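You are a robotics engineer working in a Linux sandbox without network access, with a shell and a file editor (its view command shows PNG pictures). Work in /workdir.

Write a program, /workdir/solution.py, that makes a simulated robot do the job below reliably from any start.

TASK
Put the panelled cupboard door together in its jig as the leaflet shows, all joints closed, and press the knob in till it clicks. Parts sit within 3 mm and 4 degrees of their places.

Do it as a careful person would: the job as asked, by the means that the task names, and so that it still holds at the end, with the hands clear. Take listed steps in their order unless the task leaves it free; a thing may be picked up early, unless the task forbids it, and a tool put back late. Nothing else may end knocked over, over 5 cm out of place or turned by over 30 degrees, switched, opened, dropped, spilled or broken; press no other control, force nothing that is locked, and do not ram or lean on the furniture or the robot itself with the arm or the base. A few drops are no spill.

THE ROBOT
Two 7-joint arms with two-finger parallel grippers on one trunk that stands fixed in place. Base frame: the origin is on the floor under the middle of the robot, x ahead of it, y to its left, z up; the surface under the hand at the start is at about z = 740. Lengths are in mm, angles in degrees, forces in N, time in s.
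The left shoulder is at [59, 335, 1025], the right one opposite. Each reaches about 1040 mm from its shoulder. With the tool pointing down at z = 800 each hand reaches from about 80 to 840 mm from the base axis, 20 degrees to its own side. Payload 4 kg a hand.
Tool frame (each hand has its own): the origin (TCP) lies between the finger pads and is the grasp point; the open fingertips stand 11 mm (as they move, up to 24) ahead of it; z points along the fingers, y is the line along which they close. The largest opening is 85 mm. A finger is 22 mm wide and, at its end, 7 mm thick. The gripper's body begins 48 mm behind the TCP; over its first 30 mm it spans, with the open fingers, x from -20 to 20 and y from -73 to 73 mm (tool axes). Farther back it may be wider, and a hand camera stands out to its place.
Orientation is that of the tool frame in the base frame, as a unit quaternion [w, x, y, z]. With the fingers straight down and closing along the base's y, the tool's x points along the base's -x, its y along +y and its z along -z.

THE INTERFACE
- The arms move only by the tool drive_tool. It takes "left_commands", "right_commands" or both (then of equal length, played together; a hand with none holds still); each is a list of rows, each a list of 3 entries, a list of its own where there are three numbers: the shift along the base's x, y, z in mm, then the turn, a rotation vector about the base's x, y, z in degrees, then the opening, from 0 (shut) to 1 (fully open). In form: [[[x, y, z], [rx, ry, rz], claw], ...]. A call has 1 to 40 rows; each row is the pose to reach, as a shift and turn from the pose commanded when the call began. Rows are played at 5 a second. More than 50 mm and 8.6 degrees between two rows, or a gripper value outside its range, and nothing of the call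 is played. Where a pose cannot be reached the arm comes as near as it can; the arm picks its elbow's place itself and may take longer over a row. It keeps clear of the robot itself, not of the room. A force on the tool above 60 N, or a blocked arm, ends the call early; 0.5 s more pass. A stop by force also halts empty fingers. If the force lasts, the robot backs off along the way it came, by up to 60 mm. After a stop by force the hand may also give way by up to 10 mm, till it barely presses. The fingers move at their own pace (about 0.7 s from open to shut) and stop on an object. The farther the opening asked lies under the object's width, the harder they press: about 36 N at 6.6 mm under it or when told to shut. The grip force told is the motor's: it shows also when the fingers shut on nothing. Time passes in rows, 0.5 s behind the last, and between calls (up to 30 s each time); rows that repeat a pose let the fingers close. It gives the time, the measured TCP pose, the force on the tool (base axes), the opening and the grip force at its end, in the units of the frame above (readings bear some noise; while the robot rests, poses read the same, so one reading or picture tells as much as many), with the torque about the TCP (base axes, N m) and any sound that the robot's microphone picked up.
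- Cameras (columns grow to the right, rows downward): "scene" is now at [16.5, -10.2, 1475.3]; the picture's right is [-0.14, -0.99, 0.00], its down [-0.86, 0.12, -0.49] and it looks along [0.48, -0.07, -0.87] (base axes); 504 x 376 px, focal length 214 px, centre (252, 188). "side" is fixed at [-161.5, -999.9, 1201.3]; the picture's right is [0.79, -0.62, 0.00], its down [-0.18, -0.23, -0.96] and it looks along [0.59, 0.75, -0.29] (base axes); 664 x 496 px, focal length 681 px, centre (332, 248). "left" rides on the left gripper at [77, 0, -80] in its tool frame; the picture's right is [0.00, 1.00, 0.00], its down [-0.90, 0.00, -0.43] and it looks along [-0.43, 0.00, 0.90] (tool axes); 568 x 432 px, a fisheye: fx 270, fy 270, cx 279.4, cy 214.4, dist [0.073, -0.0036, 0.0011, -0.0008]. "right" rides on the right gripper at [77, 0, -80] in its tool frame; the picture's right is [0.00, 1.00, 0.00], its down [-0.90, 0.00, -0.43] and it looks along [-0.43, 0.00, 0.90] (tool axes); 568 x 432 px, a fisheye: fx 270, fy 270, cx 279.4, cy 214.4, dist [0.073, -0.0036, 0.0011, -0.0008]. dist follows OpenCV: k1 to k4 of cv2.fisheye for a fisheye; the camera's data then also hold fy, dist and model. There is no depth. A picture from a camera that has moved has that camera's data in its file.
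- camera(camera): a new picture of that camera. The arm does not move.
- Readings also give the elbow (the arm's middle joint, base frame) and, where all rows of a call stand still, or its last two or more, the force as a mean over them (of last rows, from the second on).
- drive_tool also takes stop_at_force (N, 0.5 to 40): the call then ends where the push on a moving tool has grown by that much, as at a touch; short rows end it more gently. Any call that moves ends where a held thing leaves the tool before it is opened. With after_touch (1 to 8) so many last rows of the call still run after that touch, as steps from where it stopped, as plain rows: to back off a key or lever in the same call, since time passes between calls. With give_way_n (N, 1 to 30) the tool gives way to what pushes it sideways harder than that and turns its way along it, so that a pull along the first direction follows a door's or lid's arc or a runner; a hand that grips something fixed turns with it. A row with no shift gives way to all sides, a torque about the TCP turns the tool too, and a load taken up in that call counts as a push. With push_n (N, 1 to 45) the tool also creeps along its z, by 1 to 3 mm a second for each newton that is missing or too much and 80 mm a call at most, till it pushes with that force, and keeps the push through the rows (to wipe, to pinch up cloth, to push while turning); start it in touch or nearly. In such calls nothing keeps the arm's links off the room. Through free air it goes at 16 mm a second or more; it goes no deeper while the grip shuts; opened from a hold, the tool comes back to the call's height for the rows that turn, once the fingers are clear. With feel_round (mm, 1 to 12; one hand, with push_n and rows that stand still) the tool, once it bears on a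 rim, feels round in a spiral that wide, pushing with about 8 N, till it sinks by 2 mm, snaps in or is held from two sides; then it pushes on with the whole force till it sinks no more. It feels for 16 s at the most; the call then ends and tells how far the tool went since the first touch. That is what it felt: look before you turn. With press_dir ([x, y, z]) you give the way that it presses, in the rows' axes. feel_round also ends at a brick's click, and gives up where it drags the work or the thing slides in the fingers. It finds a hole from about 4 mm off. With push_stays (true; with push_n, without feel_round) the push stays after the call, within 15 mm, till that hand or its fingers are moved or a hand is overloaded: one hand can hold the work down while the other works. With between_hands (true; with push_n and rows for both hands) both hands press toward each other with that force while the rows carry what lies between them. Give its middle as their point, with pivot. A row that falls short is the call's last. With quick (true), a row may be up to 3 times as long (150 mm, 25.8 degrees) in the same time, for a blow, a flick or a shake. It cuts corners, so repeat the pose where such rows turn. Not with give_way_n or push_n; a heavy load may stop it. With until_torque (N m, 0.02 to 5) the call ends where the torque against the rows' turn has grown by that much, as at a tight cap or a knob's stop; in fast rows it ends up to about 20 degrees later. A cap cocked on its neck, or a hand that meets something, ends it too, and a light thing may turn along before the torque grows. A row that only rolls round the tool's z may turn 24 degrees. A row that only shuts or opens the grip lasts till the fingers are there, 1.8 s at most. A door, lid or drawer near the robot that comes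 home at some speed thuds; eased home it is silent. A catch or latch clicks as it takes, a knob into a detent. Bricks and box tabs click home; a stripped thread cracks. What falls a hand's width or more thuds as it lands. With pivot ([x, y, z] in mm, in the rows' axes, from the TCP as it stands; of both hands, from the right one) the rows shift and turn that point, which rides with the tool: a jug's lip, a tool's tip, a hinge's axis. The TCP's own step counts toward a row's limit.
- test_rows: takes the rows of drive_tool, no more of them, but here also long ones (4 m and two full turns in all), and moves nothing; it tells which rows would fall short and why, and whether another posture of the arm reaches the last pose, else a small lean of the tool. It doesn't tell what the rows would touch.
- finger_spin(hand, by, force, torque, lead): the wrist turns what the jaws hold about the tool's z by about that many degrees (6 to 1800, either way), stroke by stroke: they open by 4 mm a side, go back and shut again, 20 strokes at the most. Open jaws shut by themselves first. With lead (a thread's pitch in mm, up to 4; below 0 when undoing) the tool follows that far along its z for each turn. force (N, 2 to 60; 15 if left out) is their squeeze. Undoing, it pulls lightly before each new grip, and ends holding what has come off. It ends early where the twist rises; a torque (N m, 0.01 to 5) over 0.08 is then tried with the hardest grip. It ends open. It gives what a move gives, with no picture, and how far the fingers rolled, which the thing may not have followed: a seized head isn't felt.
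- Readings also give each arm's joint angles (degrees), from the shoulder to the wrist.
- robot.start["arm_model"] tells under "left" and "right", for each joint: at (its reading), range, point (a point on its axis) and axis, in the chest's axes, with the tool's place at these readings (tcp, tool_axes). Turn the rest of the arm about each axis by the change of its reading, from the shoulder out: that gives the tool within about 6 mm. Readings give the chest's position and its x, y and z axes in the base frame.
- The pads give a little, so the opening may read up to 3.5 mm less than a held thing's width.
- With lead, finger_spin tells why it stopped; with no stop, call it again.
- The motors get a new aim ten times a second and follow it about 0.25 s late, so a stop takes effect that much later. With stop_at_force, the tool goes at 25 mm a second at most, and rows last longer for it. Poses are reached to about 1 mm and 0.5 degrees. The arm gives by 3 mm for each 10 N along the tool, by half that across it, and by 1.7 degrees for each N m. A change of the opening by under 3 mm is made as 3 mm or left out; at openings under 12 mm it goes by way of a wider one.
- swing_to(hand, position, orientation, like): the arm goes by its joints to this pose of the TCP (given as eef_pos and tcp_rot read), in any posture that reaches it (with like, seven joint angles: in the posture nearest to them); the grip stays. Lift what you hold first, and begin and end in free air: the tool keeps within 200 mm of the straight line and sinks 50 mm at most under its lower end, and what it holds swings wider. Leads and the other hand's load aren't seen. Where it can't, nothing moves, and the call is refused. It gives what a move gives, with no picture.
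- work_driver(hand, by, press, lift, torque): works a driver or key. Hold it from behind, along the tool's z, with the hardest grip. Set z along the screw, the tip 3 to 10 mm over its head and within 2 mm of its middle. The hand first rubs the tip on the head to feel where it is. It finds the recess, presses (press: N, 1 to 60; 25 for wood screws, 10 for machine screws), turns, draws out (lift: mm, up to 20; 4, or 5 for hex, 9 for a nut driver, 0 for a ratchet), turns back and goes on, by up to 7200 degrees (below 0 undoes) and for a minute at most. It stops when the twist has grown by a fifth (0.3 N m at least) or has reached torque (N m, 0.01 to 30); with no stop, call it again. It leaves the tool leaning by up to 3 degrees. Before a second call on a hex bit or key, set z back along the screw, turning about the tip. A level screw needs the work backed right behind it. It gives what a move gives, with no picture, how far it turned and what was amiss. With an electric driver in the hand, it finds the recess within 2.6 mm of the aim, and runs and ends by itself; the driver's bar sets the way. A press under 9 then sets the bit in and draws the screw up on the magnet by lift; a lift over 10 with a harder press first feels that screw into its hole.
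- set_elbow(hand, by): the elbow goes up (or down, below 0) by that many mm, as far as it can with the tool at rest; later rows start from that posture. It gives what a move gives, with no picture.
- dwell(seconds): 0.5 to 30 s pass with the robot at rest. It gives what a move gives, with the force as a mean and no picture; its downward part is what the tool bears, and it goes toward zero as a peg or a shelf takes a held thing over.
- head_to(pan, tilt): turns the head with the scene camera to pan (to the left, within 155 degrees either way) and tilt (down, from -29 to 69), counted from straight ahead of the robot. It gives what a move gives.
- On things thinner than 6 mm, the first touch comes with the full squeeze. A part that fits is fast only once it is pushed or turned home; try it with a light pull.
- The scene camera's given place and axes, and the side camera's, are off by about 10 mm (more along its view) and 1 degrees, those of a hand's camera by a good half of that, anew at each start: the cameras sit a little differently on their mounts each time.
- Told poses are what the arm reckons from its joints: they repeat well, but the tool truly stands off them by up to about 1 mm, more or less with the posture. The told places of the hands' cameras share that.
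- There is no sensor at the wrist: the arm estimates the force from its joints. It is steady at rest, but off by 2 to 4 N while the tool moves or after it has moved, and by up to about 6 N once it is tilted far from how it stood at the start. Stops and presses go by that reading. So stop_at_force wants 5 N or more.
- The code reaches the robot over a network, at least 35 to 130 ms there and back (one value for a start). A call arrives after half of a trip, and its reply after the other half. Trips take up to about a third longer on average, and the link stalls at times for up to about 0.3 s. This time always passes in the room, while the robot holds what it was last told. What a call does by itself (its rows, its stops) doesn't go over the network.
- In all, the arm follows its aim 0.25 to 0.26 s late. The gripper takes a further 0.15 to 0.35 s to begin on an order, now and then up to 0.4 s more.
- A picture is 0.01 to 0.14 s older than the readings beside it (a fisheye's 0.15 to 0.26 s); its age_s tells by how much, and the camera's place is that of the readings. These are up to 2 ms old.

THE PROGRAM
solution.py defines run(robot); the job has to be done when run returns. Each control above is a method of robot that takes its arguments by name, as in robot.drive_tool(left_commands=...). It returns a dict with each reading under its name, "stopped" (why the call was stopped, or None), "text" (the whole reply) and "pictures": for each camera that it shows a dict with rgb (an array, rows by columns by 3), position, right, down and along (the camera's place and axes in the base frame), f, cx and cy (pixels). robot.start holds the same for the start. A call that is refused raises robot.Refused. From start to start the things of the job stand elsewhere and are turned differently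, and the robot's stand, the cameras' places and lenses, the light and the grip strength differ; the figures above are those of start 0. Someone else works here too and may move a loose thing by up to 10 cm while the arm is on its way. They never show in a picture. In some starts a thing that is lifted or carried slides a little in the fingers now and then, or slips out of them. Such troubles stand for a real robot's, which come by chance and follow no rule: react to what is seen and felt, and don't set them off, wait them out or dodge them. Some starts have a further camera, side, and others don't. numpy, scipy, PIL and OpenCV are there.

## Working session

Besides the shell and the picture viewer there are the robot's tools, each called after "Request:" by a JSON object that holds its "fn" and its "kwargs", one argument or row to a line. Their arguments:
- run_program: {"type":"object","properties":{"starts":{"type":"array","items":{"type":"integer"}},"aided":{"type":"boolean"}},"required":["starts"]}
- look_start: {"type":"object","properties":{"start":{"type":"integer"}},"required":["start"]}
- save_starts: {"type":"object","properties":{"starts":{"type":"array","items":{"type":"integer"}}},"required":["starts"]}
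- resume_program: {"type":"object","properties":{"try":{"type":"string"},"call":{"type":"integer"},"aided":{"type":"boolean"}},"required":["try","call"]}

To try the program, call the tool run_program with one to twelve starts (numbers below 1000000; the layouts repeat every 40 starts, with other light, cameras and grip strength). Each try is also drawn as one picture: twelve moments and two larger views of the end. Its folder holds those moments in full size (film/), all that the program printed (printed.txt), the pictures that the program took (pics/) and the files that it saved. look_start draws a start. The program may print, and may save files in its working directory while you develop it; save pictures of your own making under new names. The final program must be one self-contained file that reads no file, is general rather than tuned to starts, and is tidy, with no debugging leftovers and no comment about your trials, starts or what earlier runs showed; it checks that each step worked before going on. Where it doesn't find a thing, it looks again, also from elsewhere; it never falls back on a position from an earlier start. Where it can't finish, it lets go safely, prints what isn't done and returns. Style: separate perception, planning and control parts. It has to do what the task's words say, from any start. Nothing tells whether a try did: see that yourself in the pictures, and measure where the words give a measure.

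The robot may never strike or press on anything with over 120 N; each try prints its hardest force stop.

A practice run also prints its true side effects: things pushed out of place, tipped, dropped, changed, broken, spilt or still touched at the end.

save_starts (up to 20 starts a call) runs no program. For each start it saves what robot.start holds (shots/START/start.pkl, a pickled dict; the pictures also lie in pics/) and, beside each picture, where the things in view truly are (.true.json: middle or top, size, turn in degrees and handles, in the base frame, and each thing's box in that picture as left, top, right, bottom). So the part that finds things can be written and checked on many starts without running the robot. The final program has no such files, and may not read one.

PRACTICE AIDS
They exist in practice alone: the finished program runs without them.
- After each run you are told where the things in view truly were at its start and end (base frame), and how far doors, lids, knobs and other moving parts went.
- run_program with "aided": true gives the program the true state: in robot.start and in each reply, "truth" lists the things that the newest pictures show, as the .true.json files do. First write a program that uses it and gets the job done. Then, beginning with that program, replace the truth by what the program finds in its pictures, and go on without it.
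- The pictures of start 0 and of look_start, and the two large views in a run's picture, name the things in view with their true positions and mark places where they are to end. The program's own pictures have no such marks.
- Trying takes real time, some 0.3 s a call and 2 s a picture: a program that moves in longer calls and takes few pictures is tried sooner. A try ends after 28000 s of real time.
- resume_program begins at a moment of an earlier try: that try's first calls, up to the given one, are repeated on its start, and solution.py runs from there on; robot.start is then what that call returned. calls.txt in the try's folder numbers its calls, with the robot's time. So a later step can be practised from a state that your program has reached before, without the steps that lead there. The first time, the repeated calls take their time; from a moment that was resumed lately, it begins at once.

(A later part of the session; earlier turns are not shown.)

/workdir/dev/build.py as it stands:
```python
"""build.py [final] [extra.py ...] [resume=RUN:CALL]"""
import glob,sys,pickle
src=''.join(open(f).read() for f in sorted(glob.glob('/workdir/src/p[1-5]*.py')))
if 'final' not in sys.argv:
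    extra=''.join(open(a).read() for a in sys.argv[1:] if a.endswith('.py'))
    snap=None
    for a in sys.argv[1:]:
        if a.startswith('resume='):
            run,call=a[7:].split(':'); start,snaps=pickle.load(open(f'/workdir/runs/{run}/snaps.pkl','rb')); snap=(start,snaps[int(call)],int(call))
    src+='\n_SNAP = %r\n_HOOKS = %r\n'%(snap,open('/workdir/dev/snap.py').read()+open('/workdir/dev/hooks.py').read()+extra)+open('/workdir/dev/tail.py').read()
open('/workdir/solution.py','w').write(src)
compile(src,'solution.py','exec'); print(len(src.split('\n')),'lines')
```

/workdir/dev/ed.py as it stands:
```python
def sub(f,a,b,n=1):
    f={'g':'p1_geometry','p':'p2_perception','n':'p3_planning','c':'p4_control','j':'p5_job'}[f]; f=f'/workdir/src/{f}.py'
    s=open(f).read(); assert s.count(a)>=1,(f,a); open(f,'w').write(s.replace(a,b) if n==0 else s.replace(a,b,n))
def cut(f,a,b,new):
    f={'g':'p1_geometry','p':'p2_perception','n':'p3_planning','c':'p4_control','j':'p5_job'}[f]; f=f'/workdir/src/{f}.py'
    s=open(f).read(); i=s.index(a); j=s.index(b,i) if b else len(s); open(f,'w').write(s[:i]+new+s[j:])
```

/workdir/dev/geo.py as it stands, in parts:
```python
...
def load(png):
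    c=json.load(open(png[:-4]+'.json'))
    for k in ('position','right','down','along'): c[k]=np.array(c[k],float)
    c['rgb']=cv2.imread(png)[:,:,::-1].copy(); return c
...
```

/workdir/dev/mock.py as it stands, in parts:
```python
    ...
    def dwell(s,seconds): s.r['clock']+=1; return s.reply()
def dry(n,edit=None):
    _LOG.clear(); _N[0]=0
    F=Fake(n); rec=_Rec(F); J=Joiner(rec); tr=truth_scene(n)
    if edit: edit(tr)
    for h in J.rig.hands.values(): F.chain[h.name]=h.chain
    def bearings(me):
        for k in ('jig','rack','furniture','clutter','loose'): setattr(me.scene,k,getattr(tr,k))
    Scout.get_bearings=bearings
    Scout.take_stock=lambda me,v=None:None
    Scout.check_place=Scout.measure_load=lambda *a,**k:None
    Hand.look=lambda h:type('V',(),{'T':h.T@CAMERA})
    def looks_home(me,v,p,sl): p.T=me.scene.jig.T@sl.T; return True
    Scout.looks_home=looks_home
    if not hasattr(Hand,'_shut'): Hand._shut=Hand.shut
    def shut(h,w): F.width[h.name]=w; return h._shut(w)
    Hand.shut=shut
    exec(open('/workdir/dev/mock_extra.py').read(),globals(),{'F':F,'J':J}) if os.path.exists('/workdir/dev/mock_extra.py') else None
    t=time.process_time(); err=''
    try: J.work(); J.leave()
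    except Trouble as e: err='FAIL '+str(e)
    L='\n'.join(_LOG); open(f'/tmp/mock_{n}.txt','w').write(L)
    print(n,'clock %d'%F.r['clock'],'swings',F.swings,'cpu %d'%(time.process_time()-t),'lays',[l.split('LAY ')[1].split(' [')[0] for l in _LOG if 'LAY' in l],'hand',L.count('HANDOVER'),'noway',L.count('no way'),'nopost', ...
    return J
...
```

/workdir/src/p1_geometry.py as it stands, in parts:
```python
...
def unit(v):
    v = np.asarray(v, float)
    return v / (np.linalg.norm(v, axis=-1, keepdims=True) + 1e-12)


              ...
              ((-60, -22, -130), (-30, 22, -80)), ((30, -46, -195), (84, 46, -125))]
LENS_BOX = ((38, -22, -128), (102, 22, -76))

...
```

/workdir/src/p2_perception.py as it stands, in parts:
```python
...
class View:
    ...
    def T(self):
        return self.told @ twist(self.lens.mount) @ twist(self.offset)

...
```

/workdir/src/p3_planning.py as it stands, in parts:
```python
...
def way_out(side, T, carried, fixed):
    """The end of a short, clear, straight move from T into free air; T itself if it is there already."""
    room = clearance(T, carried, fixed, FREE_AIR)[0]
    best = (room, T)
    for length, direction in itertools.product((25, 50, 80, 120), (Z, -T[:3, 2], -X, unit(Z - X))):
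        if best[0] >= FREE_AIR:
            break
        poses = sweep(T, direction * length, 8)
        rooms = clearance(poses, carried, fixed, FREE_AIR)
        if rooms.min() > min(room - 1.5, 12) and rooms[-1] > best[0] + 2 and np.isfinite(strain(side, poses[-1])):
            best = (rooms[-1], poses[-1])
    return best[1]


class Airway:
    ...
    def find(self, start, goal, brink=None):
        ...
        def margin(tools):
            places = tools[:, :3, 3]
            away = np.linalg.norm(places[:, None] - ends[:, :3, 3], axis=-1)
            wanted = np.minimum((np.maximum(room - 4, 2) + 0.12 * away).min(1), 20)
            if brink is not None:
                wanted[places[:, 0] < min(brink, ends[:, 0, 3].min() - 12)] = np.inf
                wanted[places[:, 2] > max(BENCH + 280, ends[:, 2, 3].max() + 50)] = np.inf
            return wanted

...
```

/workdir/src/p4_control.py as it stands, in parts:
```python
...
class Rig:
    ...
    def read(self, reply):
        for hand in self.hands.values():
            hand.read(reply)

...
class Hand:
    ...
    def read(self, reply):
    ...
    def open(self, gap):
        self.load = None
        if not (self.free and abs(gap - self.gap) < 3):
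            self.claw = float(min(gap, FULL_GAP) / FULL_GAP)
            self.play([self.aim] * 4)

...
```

```bash
cd /workdir && cat > /tmp/e.py <<'E'
exec(open('/workdir/dev/ed.py').read())
sub('n',"wanted = np.minimum((np.maximum(room - 4, 2) + 0.12 * away).min(1), 20)","wanted = np.minimum((np.maximum(room - 4, np.minimum(room - 1, 2)) + 0.12 * away).min(1), 20)")
sub('n',"(Z, -T[:3, 2], -X, unit(Z - X))):","(Z, -T[:3, 2], -X, unit(Z - X), unit(Z + side * Y))):")
sub('g',"LENS_BOX = ((38, -22, -128), (102, 22, -76))","LENS_BOX = ((38, -24, -130), (108, 24, -74))")
E
python /tmp/e.py; python dev/build.py; sed -i 's/^def dry(n,edit=None):/Joiner.ATTEMPTS=1\ndef dry(n,edit=None):/' dev/mock.py; (timeout 550 python dev/mock.py "[2,24,8,9,10,11,12,13,14,15,16,17,18,19]" > /tmp/mA.txt 2>&1 &) ; timeout 550 python dev/mock.py "range(28,40)" > /tmp/mB.txt 2>&1; cat /tmp/mA.txt /tmp/mB.txt | cut -c1-260
```

```text
2570 lines
2 clock 494 swings 71 cpu 17 lays ['end rail', 'knob'] hand 2 noway 3 nopost 0 costs ['2.4', '0.1', '0.2', '2.2', '0.0', '0.0', '2.4', '0.0'] [] 
24 clock 231 swings 37 cpu 77 lays [] hand 1 noway 14 nopost 0 costs ['2.5', '0.1', '0.5', '1.7', '0.0'] ['TROUBLE no hand gets to the panel '] FAIL no hand gets to the panel
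8 clock 520 swings 76 cpu 52 lays ['end rail', 'knob'] hand 2 noway 8 nopost 0 costs ['2.4', '0.0', '0.4', '0.0', '0.2', '1.4', '2.6', '0.0'] [] 
9 clock 508 swings 77 cpu 27 lays ['knob'] hand 2 noway 7 nopost 0 costs ['2.6', '0.0', '0.4', '4.6', '0.0', '0.1', '2.5', '0.0'] [] 
10 clock 485 swings 68 cpu 21 lays ['middle rail', 'knob'] hand 2 noway 4 nopost 0 costs ['2.4', '0.0', '0.2', '0.4', '0.0', '0.0', '2.5', '0.0'] [] 
11 clock 411 swings 61 cpu 39 lays ['knob'] hand 2 noway 8 nopost 0 costs ['2.5', '0.6', '0.6', '1.0', '0.0', '0.0', '2.5'] ['TROUBLE the left hand finds no way to [428.   5. 803.] '] FAIL the left hand finds no way to [428.   5. 803.]
28 clock 156 swings 24 cpu 5 lays [] hand 1 noway 1 nopost 0 costs ['2.0', '0.3', '1.4'] ['TROUBLE no middle rail can be taken '] FAIL no middle rail can be taken
29 clock 500 swings 76 cpu 21 lays ['knob'] hand 2 noway 6 nopost 0 costs ['2.0', '0.1', '0.6', '0.8', '0.0', '0.1', '2.6', '0.0'] [] 
30 clock 497 swings 71 cpu 16 lays ['knob', 'end rail'] hand 2 noway 5 nopost 0 costs ['2.0', '0.0', '0.3', '0.0', '0.0', '0.1', '2.2', '0.0'] [] 
31 clock 494 swings 74 cpu 23 lays ['knob'] hand 2 noway 5 nopost 0 costs ['2.0', '0.0', '1.0', '1.8', '0.0', '0.0', '2.5', '0.0'] [] 
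32 clock 451 swings 63 cpu 15 lays ['knob'] hand 2 noway 3 nopost 0 costs ['2.5', '0.0', '0.3', '0.6', '0.0', '0.1', '2.3', '0.0'] [] 
33 clock 480 swings 68 cpu 32 lays ['knob'] hand 2 noway 6 nopost 0 costs ['2.5', '0.2', '0.4', '1.5', '0.0', '0.1', '2.1', '0.1'] [] 
34 clock 464 swings 64 cpu 23 lays ['knob'] hand 2 noway 3 nopost 0 costs ['2.5', '0.0', '0.2', '0.5', '0.0', '0.1', '2.2', '0.0'] [] 
35 clock 463 swings 67 cpu 15 lays ['knob'] hand 2 noway 4 nopost 0 costs ['2.4', '0.0', '0.1', '0.1', '0.0', '0.1', '2.3', '0.0'] [] 
36 clock 396 swings 60 cpu 40 lays [] hand 2 noway 7 nopost 0 costs ['1.9', '0.0', '0.2', '1.5', '0.2', '1.4', '2.9'] ['TROUBLE no knob can be taken '] FAIL no knob can be taken
37 clock 476 swings 69 cpu 16 lays ['knob'] hand 2 noway 5 nopost 0 costs ['2.4', '0.1', '0.4', '0.8', '0.0', '0.0', '2.2', '0.0'] [] 
38 clock 468 swings 68 cpu 15 lays ['knob'] hand 2 noway 4 nopost 0 costs ['2.0', '0.1', '0.3', '1.5', '0.0', '0.1', '2.2', '0.0'] [] 
39 clock 485 swings 72 cpu 22 lays ['knob'] hand 2 noway 7 nopost 0 costs ['2.0', '0.0', '0.4', '1.1', '0.0', '0.0', '2.2', '0.0'] [] 
```

Request:
{"fn": "run_program", "kwargs": {
  "starts": [42,43,44,46,47,49]
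}}

```text
start 42: the program ran to its end; ended at 1537 s after 958 calls; force stops 0; side effects: none; picture: runs/020_start42/film.png
truly, at the start (base frame, mm): plain oak stile middle [677.0, 223.0, 750.0], turned -5.0 degrees; drilled oak stile middle [598.0, 146.0, 750.0], turned -2.0 degrees; oak end rail middle [450.0, -142.0, 750.0], turned 95.0 degrees; oak end rail middle [442.0, -427.0, 750.0], turned -91.0 degrees; oak double grooved rail middle [497.0, -324.0, 750.0], turned 55.0 degrees; raised ash panel middle [613.0, -365.0, 808.0], turned -90.0 degrees; raised ash panel middle [683.0, -365.0, 808.0], turned -90.0 degrees; turned walnut knob middle [397.0, -43.0, 751.0], turned 121.0 degrees; yellow duster middle [573.0, -547.0, 765.0], its own corners [[450.0, -604.0, 761.0], [402.0, -538.0, 761.0], [698.0, -487.0, 774.0], [745.0, -559.0, 761.0]], 37% lying open; polished walnut board middle [573.0, -547.0, 750.0], turned -90.0 degrees; leaflet middle [927.0, -57.0, 953.0], turned -90.0 degrees
truly, at the end (base frame, mm): plain oak stile middle [619.0, -90.0, 770.0], turned 90.0 degrees; drilled oak stile middle [619.0, -91.0, 916.0], turned 90.0 degrees; oak end rail middle [618.0, 42.0, 843.0], turned -90.0 degrees; oak end rail middle [619.0, -222.0, 843.0], turned 90.0 degrees; oak double grooved rail middle [619.0, -90.0, 843.0], turned -90.0 degrees; raised ash panel middle [619.0, -25.0, 842.0], turned -90.0 degrees; raised ash panel middle [619.0, -157.0, 842.0], turned -90.0 degrees; turned walnut knob middle [547.0, -25.0, 761.0], turned -115.0 degrees; yellow duster middle [573.0, -547.0, 765.0], its own corners [[450.0, -604.0, 761.0], [402.0, -538.0, 761.0], [698.0, -487.0, 774.0], [745.0, -559.0, 761.0]],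 37% lying open; polished walnut board middle [573.0, -547.0, 750.0], turned -90.0 degrees
Looking again, since the bottom stile does not go in.
Looking again, since the end rail slipped out of the left hand.
Looking again, since the drilled stile slipped out of the left hand.
Looking again, since the drilled stile slipped out of the left hand.
Looking again, since the knob slipped out of the right hand.
Looking again, since the knob has not clicked home.
Looking again, since no knob can be taken.
Looking again, since no knob can be taken.
Looking again, since no knob can be taken.
Giving up, since no knob can be taken.
Not done: knob.

start 43: the program ran to its end; ended at 1405 s after 736 calls; force stops 0; side effects: none; picture: runs/020_start43/film.png
truly, at the start (base frame, mm): plain oak stile middle [547.0, 347.0, 750.0], turned 158.0 degrees; drilled oak stile middle [498.0, 214.0, 750.0], turned -171.0 degrees; oak end rail middle [474.0, -95.0, 750.0], turned -172.0 degrees; oak end rail middle [436.0, -336.0, 750.0], turned -96.0 degrees; oak double grooved rail middle [381.0, -200.0, 750.0], turned -11.0 degrees; raised ash panel middle [563.0, -315.0, 808.0], turned -90.0 degrees; raised ash panel middle [633.0, -315.0, 808.0], turned -90.0 degrees; turned walnut knob middle [366.0, -14.0, 751.0], turned -158.0 degrees; yellow duster middle [523.0, -497.0, 765.0], its own corners [[400.0, -554.0, 761.0], [352.0, -488.0, 761.0], [648.0, -437.0, 774.0], [695.0, -509.0, 761.0]], 37% lying open; polished walnut board middle [523.0, -497.0, 750.0], turned -90.0 degrees; leaflet middle [875.0, 14.0, 953.0], turned -90.0 degrees
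truly, at the end (base frame, mm): plain oak stile middle [569.0, -40.0, 770.0], turned 90.0 degrees; drilled oak stile middle [498.0, 214.0, 750.0], turned -171.0 degrees; oak end rail middle [569.0, -173.0, 843.0], turned 90.0 degrees; oak end rail middle [569.0, 92.0, 843.0], turned -91.0 degrees; oak double grooved rail middle [569.0, -41.0, 843.0], turned -89.0 degrees; raised ash panel middle [563.0, -338.0, 808.0], turned -90.0 degrees; raised ash panel middle [569.0, -108.0, 842.0], turned -90.0 degrees; turned walnut knob middle [366.0, -14.0, 751.0], turned -158.0 degrees; yellow duster middle [523.0, -497.0, 765.0], its own corners [[400.0, -554.0, 761.0], [352.0, -488.0, 761.0], [648.0, -437.0, 774.0], [695.0, -509.0, 761.0]], 37% lying open; polished walnut board middle [523.0, -497.0, 750.0], turned -90.0 degrees
Looking again, since the fingers did not shut on the end rail.
Looking again, since the panel slipped out of the right hand.
Looking again, since no panel can be found.
Looking again, since no panel can be found.
Looking again, since no panel can be found.
Looking again, since no panel can be found.
Giving up, since no panel can be found.
Not done: left panel, top stile, knob.

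start 44: the program ran to its end; ended at 1009 s after 610 calls; force stops 0; side effects: none; picture: runs/020_start44/film.png
truly, at the start (base frame, mm): plain oak stile middle [695.0, 339.0, 750.0], turned -7.0 degrees; drilled oak stile middle [734.0, 242.0, 750.0], turned -3.0 degrees; oak end rail middle [546.0, 35.0, 750.0], turned 131.0 degrees; oak end rail middle [581.0, -295.0, 750.0], turned -82.0 degrees; oak double grooved rail middle [569.0, -148.0, 750.0], turned 36.0 degrees; raised ash panel middle [713.0, -265.0, 808.0], turned -90.0 degrees; raised ash panel middle [783.0, -265.0, 808.0], turned -90.0 degrees; turned walnut knob middle [525.0, 250.0, 751.0], turned 171.0 degrees; yellow duster middle [673.0, -447.0, 765.0], its own corners [[550.0, -504.0, 761.0], [502.0, -438.0, 761.0], [798.0, -387.0, 774.0], [845.0, -459.0, 761.0]], 37% lying open; polished walnut board middle [673.0, -447.0, 750.0], turned -90.0 degrees
truly, at the end (base frame, mm): plain oak stile middle [718.0, 10.0, 770.0], turned -90.0 degrees; drilled oak stile middle [734.0, 242.0, 750.0], turned -3.0 degrees; oak end rail middle [718.0, 142.0, 843.0], turned -90.0 degrees; oak end rail middle [718.0, -122.0, 843.0], turned 90.0 degrees; oak double grooved rail middle [718.0, 10.0, 843.0], turned 90.0 degrees; raised ash panel middle [719.0, -56.0, 842.0], turned -90.0 degrees; raised ash panel middle [783.0, -264.0, 808.0], turned -90.0 degrees; turned walnut knob middle [525.0, 250.0, 751.0], turned 171.0 degrees; yellow duster middle [673.0, -447.0, 765.0], its own corners [[550.0, -504.0, 761.0], [502.0, -438.0, 761.0], [798.0, -387.0, 774.0], [845.0, -459.0, 761.0]], 37% lying open; polished walnut board middle [673.0, -447.0, 750.0], turned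 -90.0 degrees
Looking again, since the fingers did not shut on the end rail.
Looking again, since the fingers did not shut on the panel.
Looking again, since the fingers did not shut on the panel.
Looking again, since the fingers did not shut on the panel.
Looking again, since the fingers did not shut on the panel.
Looking again, since the fingers did not shut on the panel.
Giving up, since the fingers did not shut on the panel.
Not done: left panel, top stile, knob.

start 46: the program ran to its end; ended at 837 s after 509 calls; force stops 0; side effects: none; picture: runs/020_start46/film.png
truly, at the start (base frame, mm): plain oak stile middle [569.0, 285.0, 750.0], turned -1.0 degrees; drilled oak stile middle [575.0, 198.0, 750.0], turned 176.0 degrees; oak end rail middle [828.0, -105.0, 750.0], turned -176.0 degrees; oak end rail middle [518.0, -240.0, 750.0], turned 7.0 degrees; oak double grooved rail middle [497.0, -70.0, 750.0], turned 174.0 degrees; raised ash panel middle [663.0, -315.0, 808.0], turned -90.0 degrees; raised ash panel middle [733.0, -315.0, 808.0], turned -90.0 degrees; turned walnut knob middle [582.0, -68.0, 751.0], turned -67.0 degrees; yellow duster middle [623.0, -497.0, 765.0], its own corners [[500.0, -554.0, 761.0], [452.0, -488.0, 761.0], [748.0, -437.0, 774.0], [795.0, -509.0, 761.0]], 37% lying open; polished walnut board middle [623.0, -497.0, 750.0], turned -90.0 degrees
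truly, at the end (base frame, mm): plain oak stile middle [668.0, -40.0, 770.0], turned 90.0 degrees; drilled oak stile middle [668.0, -39.0, 916.0], turned 90.0 degrees; oak end rail middle [668.0, 92.0, 843.0], turned -90.0 degrees; oak end rail middle [668.0, -172.0, 843.0], turned 90.0 degrees; oak double grooved rail middle [668.0, -40.0, 843.0], turned -90.0 degrees; raised ash panel middle [668.0, 26.0, 842.0], turned -90.0 degrees; raised ash panel middle [668.0, -105.0, 842.0], turned -90.0 degrees; turned walnut knob middle [649.0, 27.0, 919.0], turned -90.0 degrees; yellow duster middle [623.0, -497.0, 765.0], its own corners [[500.0, -554.0, 761.0], [452.0, -488.0, 761.0], [748.0, -437.0, 774.0], [795.0, -509.0, 761.0]], 37% lying open; polished walnut board middle [623.0, -497.0, 750.0], turned -90.0 degrees
The door is together and its knob is in.

start 47: the program ran to its end; ended at 952 s after 539 calls; force stops 0; side effects: none; picture: runs/020_start47/film.png
truly, at the start (base frame, mm): plain oak stile middle [612.0, 334.0, 750.0], turned 159.0 degrees; drilled oak stile middle [582.0, 184.0, 750.0], turned 178.0 degrees; oak end rail middle [773.0, -62.0, 750.0], turned -11.0 degrees; oak end rail middle [541.0, -302.0, 750.0], turned -178.0 degrees; oak double grooved rail middle [446.0, -123.0, 750.0], turned 55.0 degrees; raised ash panel middle [613.0, -315.0, 808.0], turned -90.0 degrees; raised ash panel middle [683.0, -315.0, 808.0], turned -90.0 degrees; turned walnut knob middle [551.0, 55.0, 751.0], turned 71.0 degrees
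truly, at the end (base frame, mm): plain oak stile middle [618.0, -40.0, 770.0], turned 90.0 degrees; drilled oak stile middle [618.0, -40.0, 916.0], turned 90.0 degrees; oak end rail middle [618.0, 92.0, 843.0], turned -89.0 degrees; oak end rail middle [619.0, -172.0, 843.0], turned 90.0 degrees; oak double grooved rail middle [618.0, -40.0, 843.0], turned 91.0 degrees; raised ash panel middle [618.0, -106.0, 842.0], turned -90.0 degrees; raised ash panel middle [618.0, 25.0, 842.0], turned 90.0 degrees; turned walnut knob middle [599.0, 26.0, 919.0], turned -90.0 degrees; yellow duster middle [573.0, -497.0, 765.0], its own corners [[450.0, -554.0, 761.0], [402.0, -488.0, 761.0], [698.0, -437.0, 774.0], [745.0, -509.0, 761.0]], 37% lying open; polished walnut board middle [573.0, -497.0, 750.0], turned -90.0 degrees
The door is together and its knob is in.

start 49: the program ran to its end; ended at 986 s after 590 calls; force stops 0; side effects: none; picture: runs/020_start49/film.png
truly, at the start (base frame, mm): plain oak stile middle [634.0, 310.0, 750.0], turned 21.0 degrees; drilled oak stile middle [596.0, 196.0, 750.0], turned -179.0 degrees; oak end rail middle [446.0, -278.0, 750.0], turned -118.0 degrees; oak end rail middle [472.0, -115.0, 750.0], turned 40.0 degrees; oak double grooved rail middle [796.0, -145.0, 750.0], turned 21.0 degrees; raised ash panel middle [613.0, -315.0, 808.0], turned -90.0 degrees; raised ash panel middle [683.0, -315.0, 808.0], turned -90.0 degrees; turned walnut knob middle [677.0, -2.0, 751.0], turned 31.0 degrees; yellow duster middle [573.0, -497.0, 765.0], its own corners [[450.0, -554.0, 761.0], [402.0, -488.0, 761.0], [698.0, -437.0, 774.0], [745.0, -509.0, 761.0]], 37% lying open; polished walnut board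 middle [573.0, -497.0, 750.0], turned -90.0 degrees
truly, at the end (base frame, mm): plain oak stile middle [618.0, -40.0, 770.0], turned -90.0 degrees; drilled oak stile middle [619.0, -40.0, 916.0], turned 90.0 degrees; oak end rail middle [619.0, 92.0, 843.0], turned -90.0 degrees; oak end rail middle [619.0, -172.0, 843.0], turned 90.0 degrees; oak double grooved rail middle [618.0, -40.0, 843.0], turned 90.0 degrees; raised ash panel middle [619.0, 25.0, 842.0], turned 90.0 degrees; raised ash panel middle [618.0, -106.0, 842.0], turned -90.0 degrees; turned walnut knob middle [677.0, -2.0, 751.0], turned 31.0 degrees; yellow duster middle [573.0, -497.0, 765.0], its own corners [[450.0, -554.0, 761.0], [402.0, -488.0, 761.0], [698.0, -437.0, 774.0], [745.0, -509.0, 761.0]], 37% lying open; polished walnut board middle [573.0, -497.0, 750.0], turned -90.0 degrees
Looking again, since the panel slipped out of the right hand.
Looking again, since no knob can be taken.
Looking again, since no knob can be taken.
Looking again, since no knob can be taken.
Looking again, since no knob can be taken.
Looking again, since no knob can be taken.
Giving up, since no knob can be taken.
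Not done: knob.
```

```bash
cd /workdir; grep -v "post \|snap\|groove\|stock\|clutter" runs/020_start42/log.txt | cut -c1-190 | sed -n 1,75p
```

```text
[ 30]   no way right [ 574. -104.  924.] [ 576. -211.  862.] [ 0.26  0.76 -0.6 ]
[ 30]   no way right [ 574. -104.  924.] [ 502. -179.  836.] [ 0.71  0.56 -0.44]
[ 59] calibrate 0.94 12 [618.45 -89.22 740.  ] [-0.    0.    0.09] [array([-2.58, -2.76,  8.23,  0.04, -0.56,  0.34]), array([ -1.94,   3.57, -10.98,  -0.22,   0.59,   0.55])]
[ 59]   no way right [ 400. -480. 1050.] [422. -91. 820.] [ 0.06  0.47 -0.88]
[ 67]   no way left [ 400.  480. 1050.] [416.   7. 811.] [ 0.1  -0.56 -0.83]
[ 76]   likeliest knob [396.21 -52.78 753.53]
[ 94]   no way left [415.   7. 811.] [664. 161. 838.] [ 0.16  0.62 -0.76]
[108] INSTALL bottom stile 2.4
[108] TAKE plain stile [676.78 223.41 750.  ] 1 cost 0.5 toolz [ 0.34 -0.03 -0.94] w 36 open 52 
[116]   place [-1.81  0.38  0.  ] [ 0.    0.   -0.06] match 1.00 117
[118]   feel left (10,) False went [ -0.4  -0.2 -33.9] left [ 0.45  0.6  -0.11] F [ 0.7 -0.2 -0.8]
[119]   shut left 36.0 36.0 [ 1.  -1.2 -0.7]
[120]   taken option 0 gap 36.0 [ -15.   51.  -43.   97. -113.  -37.  -60.]
[120] HANDOVER [468.45   0.   910.  ] [-0.5  -0.87  0.  ] [-36.55   0.    17.99] [ 4.59 12.62  0.  ]
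[126]   load 1 moved(tool) [ 2.23 -0.19 -0.46] [-0.   -0.07 -0.02] match 0.97 101 err [2.41 0.33 1.05] cam [0.1] rest [0.89]
[135]   load 2 moved(tool) [0.32 0.16 0.41] [ 0.02  0.07 -0.04] match 0.95 206 err [2.09 0.3  0.83] cam [0.5, 0.2] rest [0.92]
[137]   feel right (10,) False went [-20.8  28.3 -18.9] left [ 0.19 -0.27  0.01] F [-2.6 -2.5 -1.3]
[138]   shut right 20.0 20.1 [-3.5 -2.  -0.5]
[149]   load 2 moved(tool) [ 1.58 -0.24 -0.24] [-0.26 -0.06  0.  ] match 0.96 254 err [1.56 0.15 0.58] cam [0.5, 0.6] rest [0.93]
[153]   load 2 moved(tool) [ 0.05  0.1  -0.02] [-0.32  0.27  0.03] match 0.93 243 err [0.64 0.14 0.27] cam [0.4, 0.4] rest [0.94]
[155]   feel right (8,) True went [  0.    0.8 -17.5] left [  0.12  -0.99 -17.21] F [-1.8  1.3  1.3]
[155]   short 11.21
[156]   feel right (18,) True went [ 0.1 -0.1 -0.1] left [  0.02  -0.89 -20.11] F [-2.2  1.2  2.8]
[156]   short 11.11
[156]   short 11.11
[161]   load 2 moved(tool) [ 0.96 -0.27 -1.57] [-0.4   4.88  0.26] match 0.97 223 err [2.84 0.14 1.37] cam [0.5, 0.5] rest [0.95]
[165]   load 2 moved(tool) [ 0.02  0.38 -0.03] [-0.32  0.06  0.01] match 0.94 237 err [0.62 0.13 0.32] cam [0.2, 0.4] rest [0.94]
[167]   feel right (8,) True went [-0.6  0.2 -4.6] left [  0.35   0.18 -29.24] F [-0.4 -1.4 -0.8]
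[167]   short 23.24
[167]   short 23.24
[167]   short 23.24
[172]   load 2 moved(tool) [ 1.58 -0.1  -1.1 ] [-0.37  0.02  0.29] match 0.95 236 err [2.08 0.14 1.01] cam [0.2, 0.5] rest [0.93]
[176]   load 2 moved(tool) [ 0.16 -0.2   0.24] [-0.19 -0.04  0.01] match 0.95 232 err [0.63 0.13 0.32] cam [0.3, 0.5] rest [0.94]
[178]   feel right (8,) True went [-0.1 -0.6 -3.9] left [  0.15   0.21 -30.88] F [-1.7 -2.2  0.7]
[178]   short 24.88
[178]   short 24.88
[178]   short 24.88
[183]   load 2 moved(tool) [ 1.57  0.21 -1.01] [-0.09  0.06  0.17] match 0.94 232 err [2.71 0.14 1.31] cam [0.2, 0.4] rest [0.95]
[187]   load 2 moved(tool) [0.04 0.06 0.06] [-0.05 -0.04  0.01] match 0.93 230 err [0.62 0.13 0.32] cam [0.1, 0.6] rest [0.93]
[189]   feel right (8,) True went [ 0.5 -0.2 -4.5] left [ -0.07  -0.13 -30.55] F [-0.6 -0.3 -0.5]
[189]   short 24.55
[189]   short 24.55
[189]   short 24.55
[194]   load 2 moved(tool) [ 1.12 -0.38 -0.62] [ 0.03 -0.32  0.03] match 0.92 231 err [2.37 0.13 1.14] cam [0.3, 0.5] rest [0.94]
[196]   feel right (8,) True went [-0.5  0.2 -3.7] left [  0.25   0.15 -31.05] F [-2.3 -1.2  0.3]
[196]   short 25.05
[196]   short 25.05
[196]   short 25.05
[201]   load 2 moved(tool) [ 1.26  0.26 -0.48] [-0.08 -0.1  -0.03] match 0.93 230 err [2.09 0.13 1.01] cam [0.2, 0.6] rest [0.93]
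[203]   feel right (8,) True went [ -1.5  -0.3 -13.4] left [  0.9    0.29 -20.74] F [-0.8 -1.7  0.6]
[203]   short 14.74
[204]   feel right (18,) True went [ 0.  -0.7  0. ] left [  0.9    0.99 -23.74] F [-2.1 -2.6  1.1]
[204]   short 14.74
[204]   short 14.74
[209]   load 2 moved(tool) [-0.87 -0.    1.63] [-0.08 -4.71  0.09] match 0.93 226 err [2.16 0.14 0.83] cam [0.4, 0.6] rest [0.94]
[213]   load 2 moved(tool) [-0.1   0.09 -0.21] [-0.02 -0.01  0.01] match 0.92 234 err [0.63 0.13 0.28] cam [0.6, 0.5] rest [0.93]
[215]   feel right (8,) True went [ 0.2  0.2 -2.4] left [ -0.05  -0.21 -31.04] F [-1.5 -0.6 -0.4]
[215]   short 25.04
[215]   short 25.04
[215]   short 25.04
[220]   load 2 moved(tool) [ 1.33  0.09 -0.34] [-0.02 -0.16  0.05] match 0.90 234 err [2.45 0.13 0.92] cam [0.3, 0.6] rest [0.91]
[220] TROUBLE the bottom stile does not go in (last fit 0.90 234)
[220] LAY plain stile [378.45 180.78 758.  ] [-0. -1.  0.]
[220]   no way right [618. -85. 813.] [378. 186. 801.] [ 0.04  0.34 -0.94]
[228]   feel right (6,) True went [ -0.4  -0.1 -27.6] left [ 0.34 -0.14 -4.  ] F [-1.7 -1.4 -0.3]
[232]   place [1.55 1.42 0.  ] [-0.    0.    0.14] match 1.00 164
[258] INSTALL bottom stile 0.1
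[258] TAKE plain stile [380.  182.2 758. ] 1 cost 0.1 toolz [-0.    0.34 -0.94] w 20 open 36 
[263]   place [-1.02  0.07  0.  ] [-0.    0.   -0.04] match 0.99 104
[265]   feel left (10,) False went [  0.2   0.4 -33.6] left [-0.21 -0.43  0.02] F [-1.9 -0.5  0.7]
[266]   shut left 20.0 20.1 [-1.7  0.5  1.6]
[267]   taken option 0 gap 20.1 [ 19.  40. -29. 112.  41.  55.  15.]
[280]   load 2 moved(tool) [-3.37  0.51  1.37] [ 0.16 -0.02  0.05] match 0.98 248 err [1.01 0.17 0.38] cam [0.4, 0.4] rest [0.91]
[284]   load 2 moved(tool) [0.   0.04 0.1 ] [ 0.1   0.13 -0.14] match 0.95 249 err [0.6  0.15 0.25] cam [0.5, 0.4] rest [0.96]
[286]   feel left (8,) True went [  0.1  -0.3 -28.8] left [ 0.18  0.7  -6.27] F [ 1.3 -0.2  0.7]
```

```bash
cd /workdir && cat dev/replay.py dev/tail.py | cut -c1-220; grep -v "post \|snap\|groove\|stock\|clutter\|short\|no way" runs/020_start42/log.txt | cut -c1-170 | awk 'NR>62' | grep -v "  load\|  place\|  shut\|feel.*(10,) False" | cut -c1-150
```

```text
"""replay(run_dir, upto) -> namespace, joiner : replays a tape through the run's own solution.py"""
import pickle, os, sys
class Stop(BaseException): pass
class Player:
    class Refused(Exception): pass
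    def __init__(s, start, tape, upto): s.start, s.tape, s.upto, s.n = start, tape, upto, 0
    def __getattr__(s, name):
        def f(**kw):
            if s.n >= s.upto or s.n >= len(s.tape): raise Stop()
            nm, k, rep = s.tape[s.n]; s.n += 1
            if nm != name: raise RuntimeError(f'tape diverged at {s.n}: {nm} vs {name}')
            if isinstance(rep, tuple): raise s.Refused(rep[1])
            return rep
        return f
def replay(run, upto=10**9, code=None, patch=None):
    os.environ['REPLAY'] = '1'
    G = {'__name__': 'sol'}
    exec(compile(open(code or f'/workdir/runs/{run}/solution.py').read(), 'sol', 'exec'), G)
    for line in open('/workdir/dev/dbg.py').read().split('\n')[:0]: pass
    exec('\n'.join(l for l in open('/workdir/dev/dbg.py').read().split('\n') if not l.startswith('for _f in')), G)
    if patch: exec(patch, G)
    start, tape = pickle.load(open(f'/workdir/runs/{run}/tape.pkl', 'rb'))
    rec = G['_Rec'](Player(start, tape, upto)); J = G['Joiner'](rec)
    G['J'] = J; G['TAPE'] = tape
    try: J.work()
    except Stop: pass
    except G['Trouble'] as e: print('trouble', e)
    return G


# ---------------- dev only ----------------
import pickle as _pk, time as _time, traceback as _tb, os as _os, functools as _ft
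np.set_printoptions(precision=2, suppress=True, linewidth=200)
_LOG = []
_N = [0]
_REC = []
_SNAPS = {}
def _ncalls(): return (_SNAP[2] if _SNAP else 0) + sum(not isinstance(t[2], tuple) for t in _REC[0].tape)
def dlog(*a):
    _LOG.append('[%3d] ' % _N[0] + ' '.join(str(x) for x in a))
    if _os.environ.get('ECHO'): print(_LOG[-1])
class _Rec:
    def __init__(s, robot):
        s._r = robot; s.first = robot.start; s.start = _SNAP[0] if _SNAP else robot.start; s.Refused = robot.Refused; s.tape = []; _REC[:] = [s]
    def __getattr__(s, name):
        def f(**kw):
            _N[0] += 1
            try: rep = getattr(s._r, name)(**kw)
            except s.Refused as e:
                s.tape.append((name, kw, ('refused', str(e)))); dlog('REFUSED', name, e); raise
            s.tape.append((name, kw, rep))
            if rep.get('stopped') and 'as was asked' not in rep['stopped']: dlog('  STOPPED:', rep['stopped'][:200])
            if name == 'test_rows' and 'short' in rep['text']: dlog('  oracle:', rep['text'][:170])
            if rep.get('heard'): dlog('  SOUND', rep['heard'])
            return rep
        return f
def _rv(T): return Rotation.from_matrix(T[:3, :3]).as_rotvec(degrees=True)
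def _wrap(owner, name, after=None, before=None):
    g = owner if isinstance(owner, dict) else None
    old = g[name] if g is not None else getattr(owner, name)
    @_ft.wraps(old)
    def new(*a, **k):
        st = before(*a, **k) if before else None
        r = old(*a, **k)
        if after: after(r, st, *a, **k)
        return r
    if g is not None: g[name] = new
    else: setattr(owner, name, new)
_G = globals()
exec(_HOOKS)
_JOINER = []
_wrap(Joiner, '__init__', after=lambda r, s, me, *a: _JOINER.append(me))
def _snap(*a, **k):
    if not any(h.load for h in _JOINER[-1].rig.hands.values()) and _ncalls() not in _SNAPS: _SNAPS[_ncalls()] = _snapshot(_JOINER[-1]); dlog('  snap', _ncalls())
if not _os.environ.get('REPLAY'):
    _wrap(Joiner, 'advance', before=_snap); _wrap(Scout, 'take_stock', before=_snap)
if _SNAP:
    def _resume(me):
        me.rig.read(_REC[0].first); _restore(me.rig, me.scene, _SNAP[1])
        if '_after_resume' in _G: _after_resume(_JOINER[-1])
    Scout.get_bearings = _resume
def _plain(v):
    if isinstance(v, dict): return {k: _plain(x) for k, x in v.items() if k not in ('pictures', 'text')}
    if isinstance(v, (list, tuple)): return [_plain(x) for x in v]
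    return v.tolist() if hasattr(v, 'tolist') else v
_run = run
def run(robot):
    rec = _Rec(robot); t0 = _time.process_time()
    try: _run(rec)
    except BaseException as e:
        if not isinstance(e, StopIteration): print(_tb.format_exc()[-1200:])
        dlog(_tb.format_exc())
        if _os.environ.get('ECHO'): raise
    finally:
        if not _os.environ.get('REPLAY'):
            dlog('cpu', round(_time.process_time() - t0), 'clock', [t[2]['clock'] for t in rec.tape if isinstance(t[2], dict) and 'clock' in t[2]][-1:], 'pics', sum(t[0] == 'camera' for t in rec.tape))
            open('log.txt', 'w').write('\n'.join(_LOG) + '\n')
            _pk.dump((rec.first, rec.tape), open('tape.pkl', 'wb')); _pk.dump((_plain(rec.start), _SNAPS), open('snaps.pkl', 'wb'))
[326]   taken option 0 gap 36.0 [ -5.  66. -41.  77.  -9.  54. 107.]
[329]   STOPPED: stopped (left hand): the held thing left the tool; the commanded pose is now the measured one
[329] TROUBLE the end rail slipped out of the left hand (last fit 1.00 132)
[362] INSTALL right rail 0.2
[362] TAKE end rail [527.03  11.8  750.  ] -1 cost 0.0 toolz [ 0.3   0.64 -0.71] w 36 open 52 
[372]   taken option 0 gap 36.0 [ 12.  46.  -8. 119.  60. -31. -15.]
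[375]   swing off right [ -13.   28.  -43.  122.  -72.  -34. -116.] [  9.  39. -12. 119.  71. -26. -28.]
[377]   swing off right [ -13.   28.  -43.  122.  -72.  -34. -116.] [ -2.  34. -28. 120.  -1. -30. -71.]
[393]   feel right (8,) True went [ -0.3   1.  -21.8] left [-0.05 -0.37 -5.31] F [-0.1  3.6  0.4]
[394]   feel right (18,) False went [ 0.3  0.1 -0.1] left [-0.35 -0.47 -8.21] F [-3.4  1.9 13.2]
[399]   looks_home True [ 0.43 -0.25 -0.77 -0.01 -0.08 -0.1 ] 0.95 317
[399] CLOSED right rail
[399] INSTALL middle rail 0.2
[399] TAKE middle rail [ 497.78 -323.66  750.  ] -1 cost 0.1 toolz [ 0.41 -0.29 -0.87] w 36 open 52 
[412]   taken option 0 gap 36.0 [  -8.   40.  -34.  128.   97.   44. -141.]
[435]   feel right (8,) True went [  0.4  -0.2 -21. ] left [-0.02  0.15 -5.67] F [ 0.6  3.4 -0.2]
[436]   feel right (18,) False went [ 0.2  0.1 -0.4] left [-0.22  0.05 -8.27] F [-3.5  1.  12.8]
[441]   looks_home True [ 0.07 -0.24 -0.87  0.04  0.02  0.23] 0.96 320
[441] CLOSED middle rail
[441] INSTALL left rail 0.3
[441] TAKE end rail [ 450.97 -141.34  750.  ] -1 cost 0.2 toolz [ 0.26  0.02 -0.97] w 36 open 52 
[450]   taken option 0 gap 36.0 [ 10.  34. -29. 124.  66.  25. -88.]
[455]   swing off right [ 35.  46. -32. 114. 117.  60.   4.] [ 10.  35. -28. 124.  66.  25. -88.]
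[472]   feel right (8,) True went [  0.   -0.5 -20.9] left [-0.14  0.25 -5.62] F [-0.2  3.7  0.1]
[473]   feel right (18,) False went [ 0.4  0.1 -0.1] left [-0.54  0.15 -8.52] F [-3.4  1.7 10.2]
[478]   looks_home True [-0.18 -0.12 -0.48 -0.03  0.16  0.19] 0.94 257
[478] CLOSED left rail
[478] INSTALL right panel 0.0
[478] TAKE panel [ 683.57 -363.59  808.49] -1 cost 0.0 toolz [ 0. -0. -1.] w 14 open 30 
[491]   taken option 0 gap 14.1 [-13.  52. -25.  55.  20.  76. -98.]
[509]   feel right (8,) True went [   0.1   -0.2 -137.4] left [-0.24 -0.25 -5.62] F [-1.4 -0.1  1. ]
[510]   feel right (18,) False went [ 0.4  0.1 -0.2] left [-0.64 -0.35 -8.42] F [-3.7 -1.4 12.8]
[515]   looks_home True [-0.89 -0.67 -0.3  -0.01  0.49 -0.  ] 0.54 162
[515] CLOSED right panel
[515] INSTALL left panel 0.0
[515] TAKE panel [ 613.72 -365.66  808.5 ] -1 cost 0.0 toolz [-0.    0.21 -0.98] w 14 open 30 
[527]   taken option 0 gap 14.1 [-24.  44. -25.  73.   6.  67. -87.]
[549]   feel right (8,) True went [  -0.2   -0.2 -137.2] left [-0.01  0.06 -6.08] F [-0.8 -0.4  1.3]
[550]   feel right (18,) False went [ 0.3  0.1 -0.1] left [-0.31 -0.04 -8.98] F [-3.4 -2.4 12.9]
[555]   looks_home True [-1.1  -0.05  1.67 -0.03 -0.71 -0.14] 0.55 129
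[555] CLOSED left panel
[555] INSTALL top stile 2.4
[555] TAKE drilled stile [597.89 145.98 750.  ] 1 cost 0.7 toolz [-0.34  0.01 -0.94] w 36 open 52 
[568]   taken option 0 gap 30.0 [ 11.  73. -20.  30.  13.  98. -19.]
[568] HANDOVER [468.45   0.   910.  ] [0.5  0.87 0.  ] [36.55  0.   17.99] [ -4.59 -12.62   0.  ]
[570]   STOPPED: stopped in row 1 (left hand): the held thing left the tool; the commanded pose is now the measured one
[570] TROUBLE the drilled stile slipped out of the left hand (last fit 0.98 137)
[604] INSTALL top stile 2.5
[604] TAKE drilled stile [601.06 149.23 750.  ] 1 cost 1.0 toolz [ 0.  0. -1.] w 36 open 52 
[614]   taken option 0 gap 30.0 [  3.  46. -29.  93.  28.  48. -41.]
[614] HANDOVER [468.45   0.   970.  ] [1. 0. 0.] [-72.     0.    15.62] [  0.   -10.32   0.  ]
[615]   STOPPED: stopped (left hand): the held thing left the tool; the commanded pose is now the measured one
[615] TROUBLE the drilled stile slipped out of the left hand (last fit 1.00 85)
[647] INSTALL top stile 2.4
[647] TAKE drilled stile [598.46 150.6  750.  ] 1 cost 0.7 toolz [-0.34  0.01 -0.94] w 36 open 52 
[658]   taken option 0 gap 36.0 [ 11.  72. -20.  32.  13.  97. -19.]
[658] HANDOVER [468.45   0.   910.  ] [0.5  0.87 0.  ] [36.55  0.   17.99] [ -4.59 -12.62   0.  ]
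[691]   feel right (8,) True went [ -0.6   1.1 -20.3] left [ 0.31 -0.42 -6.81] F [-2.1  0.6  0.7]
[692]   feel right (18,) False went [ 0.4  0.5 -0.2] left [-0.09 -0.92 -9.61] F [-4.  -0.6 12.9]
[697]   looks_home True [-0.62  0.52  0.4  -0.11  0.25  0.09] 0.88 285
[697] CLOSED top stile
[697] TAKE knob [396.21 -52.78 753.53] -1 cost 0.1 toolz [ 0.01  0.27 -0.96] w 29 open 45 rough
[711]   taken option 0 gap 28.5 [   7.   38.  -32.  117.   19.   21. -142.]
[711] LAY knob [478.45 -94.22 754.  ] [ 0.    0.97 -0.24]
[715]   feel right (6,) False went [  1.    0.2 -30.7] left [-0.15 -0.04 -0.44] F [-1.8  0.5  2. ]
[719] INSTALL knob 0.0
[719] TAKE knob [479.42 -94.19 754.01] -1 cost 0.0 toolz [-0.    0.51 -0.86] w 29 open 45 
[728]   taken option 0 gap 28.5 [-11.  45. -30. 110. -24.  25. -78.]
[729]   STOPPED: stopped (right hand): the held thing left the tool; the commanded pose is now the measured one
[729] TROUBLE the knob slipped out of the right hand (last fit 0.94 70)
[770]   likeliest knob [547.21 -81.85 754.23]
[770] INSTALL knob 0.1
[770] TAKE knob [547.21 -81.85 754.23] -1 cost 0.1 toolz [ 0.4  -0.33 -0.85] w 29 open 45 
[780]   taken option 0 gap 28.5 [ 30.  50. -25.  94.  64.  59.  49.]
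[808]   feel right (7,) False went [13.  -0.2 -0.3] left [-0.15  0.34  0.19] F [-0.6  3.2 -0.5]
[820]   feel left (10,) True went [  1.8 -15.5 -24.7] left [ -1.43 -12.26 -22.79] F [ 2.8 -0.6  0.9]
[822]   SOUND thud
[837] TROUBLE the knob has not clicked home (last fit 0.59 33)
[879]   likeliest knob [547.38 -23.58 750.49]
[879] TROUBLE no knob can be taken (last fit 0.92 180)
[907] TROUBLE no knob can be taken (last fit 0.93 371)
[932] TROUBLE no knob can be taken (last fit 0.87 371)
[957] TROUBLE no knob can be taken (last fit 0.90 373)
[958] cpu 71 clock [1536.6] pics 206
```

```bash
cd /workdir && cat > /tmp/t.py <<'E'
import pickle,sys,numpy as np
np.set_printoptions(precision=1,suppress=True,linewidth=200)
run=sys.argv[1]; start,tape=pickle.load(open(f'/workdir/runs/{run}/tape.pkl','rb'))
for n in eval(sys.argv[2]):
    nm,k,r=tape[n-1]
    if isinstance(r,tuple): print(n,nm,r); continue
    hs=[h for h in('left','right') if h+'_commands' in k or k.get('hand')==h or k.get('camera')==h]
    s=''
    for h in hs:
        if h+'_commands' in k: c=k[h+'_commands']; s+=f' {h} rows{len(c)} {np.array(c[-1][0])} c{c[-1][2]:.2f}'
        if h+'_eef_pos' in r: s+=f" -> {np.array(r[h+'_eef_pos'])} gap {r[h+'_finger_gap']} ff {r[h+'_finger_force']} F {r[h+'_contact_force']} Tq {r[h+'_torque']}"
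    print(n,nm,k.get('stop_at_force',''),s,'t',r.get('clock'),(r.get('stopped') or '')[:110],r.get('heard') or '')
E
python /tmp/t.py 020_start42 "[324,325,326,327,328,329,566,567,568,569,570,612,613,614,615,726,727,728,729,*range(815,824)]"
```

```text
324 drive_tool 10  left rows9 [  0.   0. -34.] c0.61 -> [503.1 -14.8 766.7] gap 52.5 ff 0.0 F [3.0, -1.2, -1.1] Tq [0.01, 0.19, -0.48] t 520.2  
325 drive_tool   left rows5 [0. 0. 0.] c0.00 -> [503.2 -14.8 766.9] gap 36.0 ff 38.2 F [3.1, -1.4, -1.1] Tq [-0.1, 0.19, -0.5] t 522.2  
326 drive_tool   left rows2 [ 0.  0. 34.] c0.00 -> [503.5 -14.9 800.7] gap 36.0 ff 38.1 F [1.8, 0.1, -1.6] Tq [-0.14, 0.11, -0.39] t 523.2  
327 test_rows   left rows1 [ 0.  0. 25.] c0.00 t None  
328 drive_tool   left rows1 [ 0.  0. 25.] c0.00 -> [503.3 -14.6 825.6] gap 36.0 ff 37.6 F [2.5, -1.4, -2.2] Tq [0.02, 0.16, -0.48] t 524.3  
329 swing_to   -> [511.4   4.6 829.8] gap 0.0 ff 31.0 F [0.9, -0.6, -0.2] Tq [0.02, 0.09, -0.25] t 526.7 stopped (left hand): the held thing left the tool; the commanded pose is now the measured one 
566 drive_tool 10  left rows9 [  0.   0. -34.] c0.61 -> [634.4 146.7 768. ] gap 52.5 ff 0.1 F [-0.4, -1.0, -0.1] Tq [0.07, -0.21, -0.01] t 893.8  
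567 drive_tool   left rows5 [0. 0. 0.] c0.00 -> [634.5 146.7 768.3] gap 36.0 ff 37.8 F [-1.1, -1.4, -0.7] Tq [0.17, -0.36, -0.01] t 896.0  
568 drive_tool   left rows2 [ 0.  0. 34.] c0.00 -> [633.9 145.7 802.6] gap 30.0 ff 2.3 F [-0.2, -2.5, -2.0] Tq [0.3, 0.02, -0.11] t 897.0  
569 test_rows   left rows1 [ 0.  17.7 17.7] c0.00 t None  
570 drive_tool   left rows1 [ 0.  17.7 17.7] c0.00 -> [634.3 149.5 804.4] gap 0.0 ff 30.4 F [0.2, -2.1, -0.7] Tq [0.24, 0.04, -0.04] t 897.7 stopped in row 1 (left hand): the held thing left the tool; the commanded pose is now the measured one 
612 drive_tool 10  left rows9 [  0.   0. -34.] c0.61 -> [529.9 153.3 765.7] gap 52.5 ff 0.0 F [0.7, 0.1, 0.0] Tq [-0.04, 0.08, 0.03] t 981.4  
613 drive_tool   left rows5 [0. 0. 0.] c0.00 -> [530.  153.2 765.8] gap 36.0 ff 37.6 F [1.3, -0.4, 1.4] Tq [-0.03, 0.28, 0.06] t 983.6  
614 drive_tool   left rows2 [ 0.  0. 34.] c0.00 -> [530.1 153.1 800.4] gap 30.0 ff 1.6 F [-0.1, -0.9, -0.6] Tq [0.02, 0.04, 0.09] t 984.6  
615 swing_to   -> [530.  153.1 799.7] gap 0.0 ff 29.9 F [0.4, -1.0, -0.2] Tq [0.03, 0.15, 0.1] t 985.5 stopped (left hand): the held thing left the tool; the commanded pose is now the measured one 
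726 drive_tool 10  right rows9 [  0.   0. -34.] c0.53 -> [ 479.1 -101.8  767.2] gap 44.7 ff 0.1 F [-3.0, 0.2, 0.1] Tq [-0.13, -0.45, -0.02] t 1166.8  
727 drive_tool   right rows5 [0. 0. 0.] c0.00 -> [ 479.3 -102.8  767.8] gap 28.5 ff 38.1 F [-2.7, -0.2, 0.1] Tq [-0.06, -0.28, 0.05] t 1168.8  
728 drive_tool   right rows2 [ 0.  0. 34.] c0.00 -> [ 479.4 -102.3  801.8] gap 28.5 ff 38.0 F [-2.7, -0.4, -0.3] Tq [0.15, -0.36, 0.1] t 1169.8  
729 swing_to   -> [ 474.4 -114.7  823.3] gap 0.0 ff 29.2 F [0.2, 1.7, 0.1] Tq [-0.28, -0.09, 0.06] t 1175.0 stopped (right hand): the held thing left the tool; the commanded pose is now the measured one 
815 swing_to   -> [ 902.6  134.9 1136.5] gap 33.9 ff 0.0 F [4.2, 3.6, -4.4] Tq [-0.41, -0.35, -0.76] t 1297.4  
816 swing_to   -> [ 848.4  209.4 1028.9] gap 33.9 ff 0.0 F [0.6, 1.9, -1.3] Tq [-0.2, 0.02, -0.21] t 1300.3  
817 swing_to   -> [ 616.8   85.  1003.3] gap 33.9 ff 0.1 F [2.6, 0.2, -1.2] Tq [-0.08, 0.31, -0.22] t 1303.2  
818 test_rows   left rows2 [  0.2 -27.5 -72.6] c0.40 t None  
819 drive_tool   left rows1 [  0.   0. -25.] c0.40 -> [617.3  85.8 977.9] gap 33.9 ff 0.1 F [2.5, -0.7, -1.5] Tq [-0.06, 0.23, -0.28] t 1304.1  
820 drive_tool 10  left rows14 [  0.2 -27.5 -47.6] c0.40 -> [619.1  70.3 953.2] gap 33.9 ff 0.3 F [2.8, -0.6, 0.9] Tq [0.21, 0.25, -0.3] t 1306.9 stopped in row 11 (left hand): the force on the tool changed by as much as was asked; the commanded pose now l 
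821 drive_tool   left rows2 [-0.1 14.6 25.2] c0.40 -> [617.2  85.  977.8] gap 33.9 ff 0.1 F [2.6, -2.2, -1.7] Tq [0.22, 0.24, -0.35] t 1307.9  
822 drive_tool   right rows4 [0. 0. 0.] c0.46 -> [575.3 -23.6 928.7] gap 38.7 ff 0.0 F [-0.2, 3.4, -0.6] Tq [-0.2, -0.18, -0.12] t 1309.7  thud
823 drive_tool   right rows3 [-41.6   2.4  35.9] c0.46 -> [533.1 -20.7 964.5] gap 38.7 ff 0.0 F [0.4, 4.4, -0.8] Tq [-0.46, -0.04, -0.31] t 1310.9  
```

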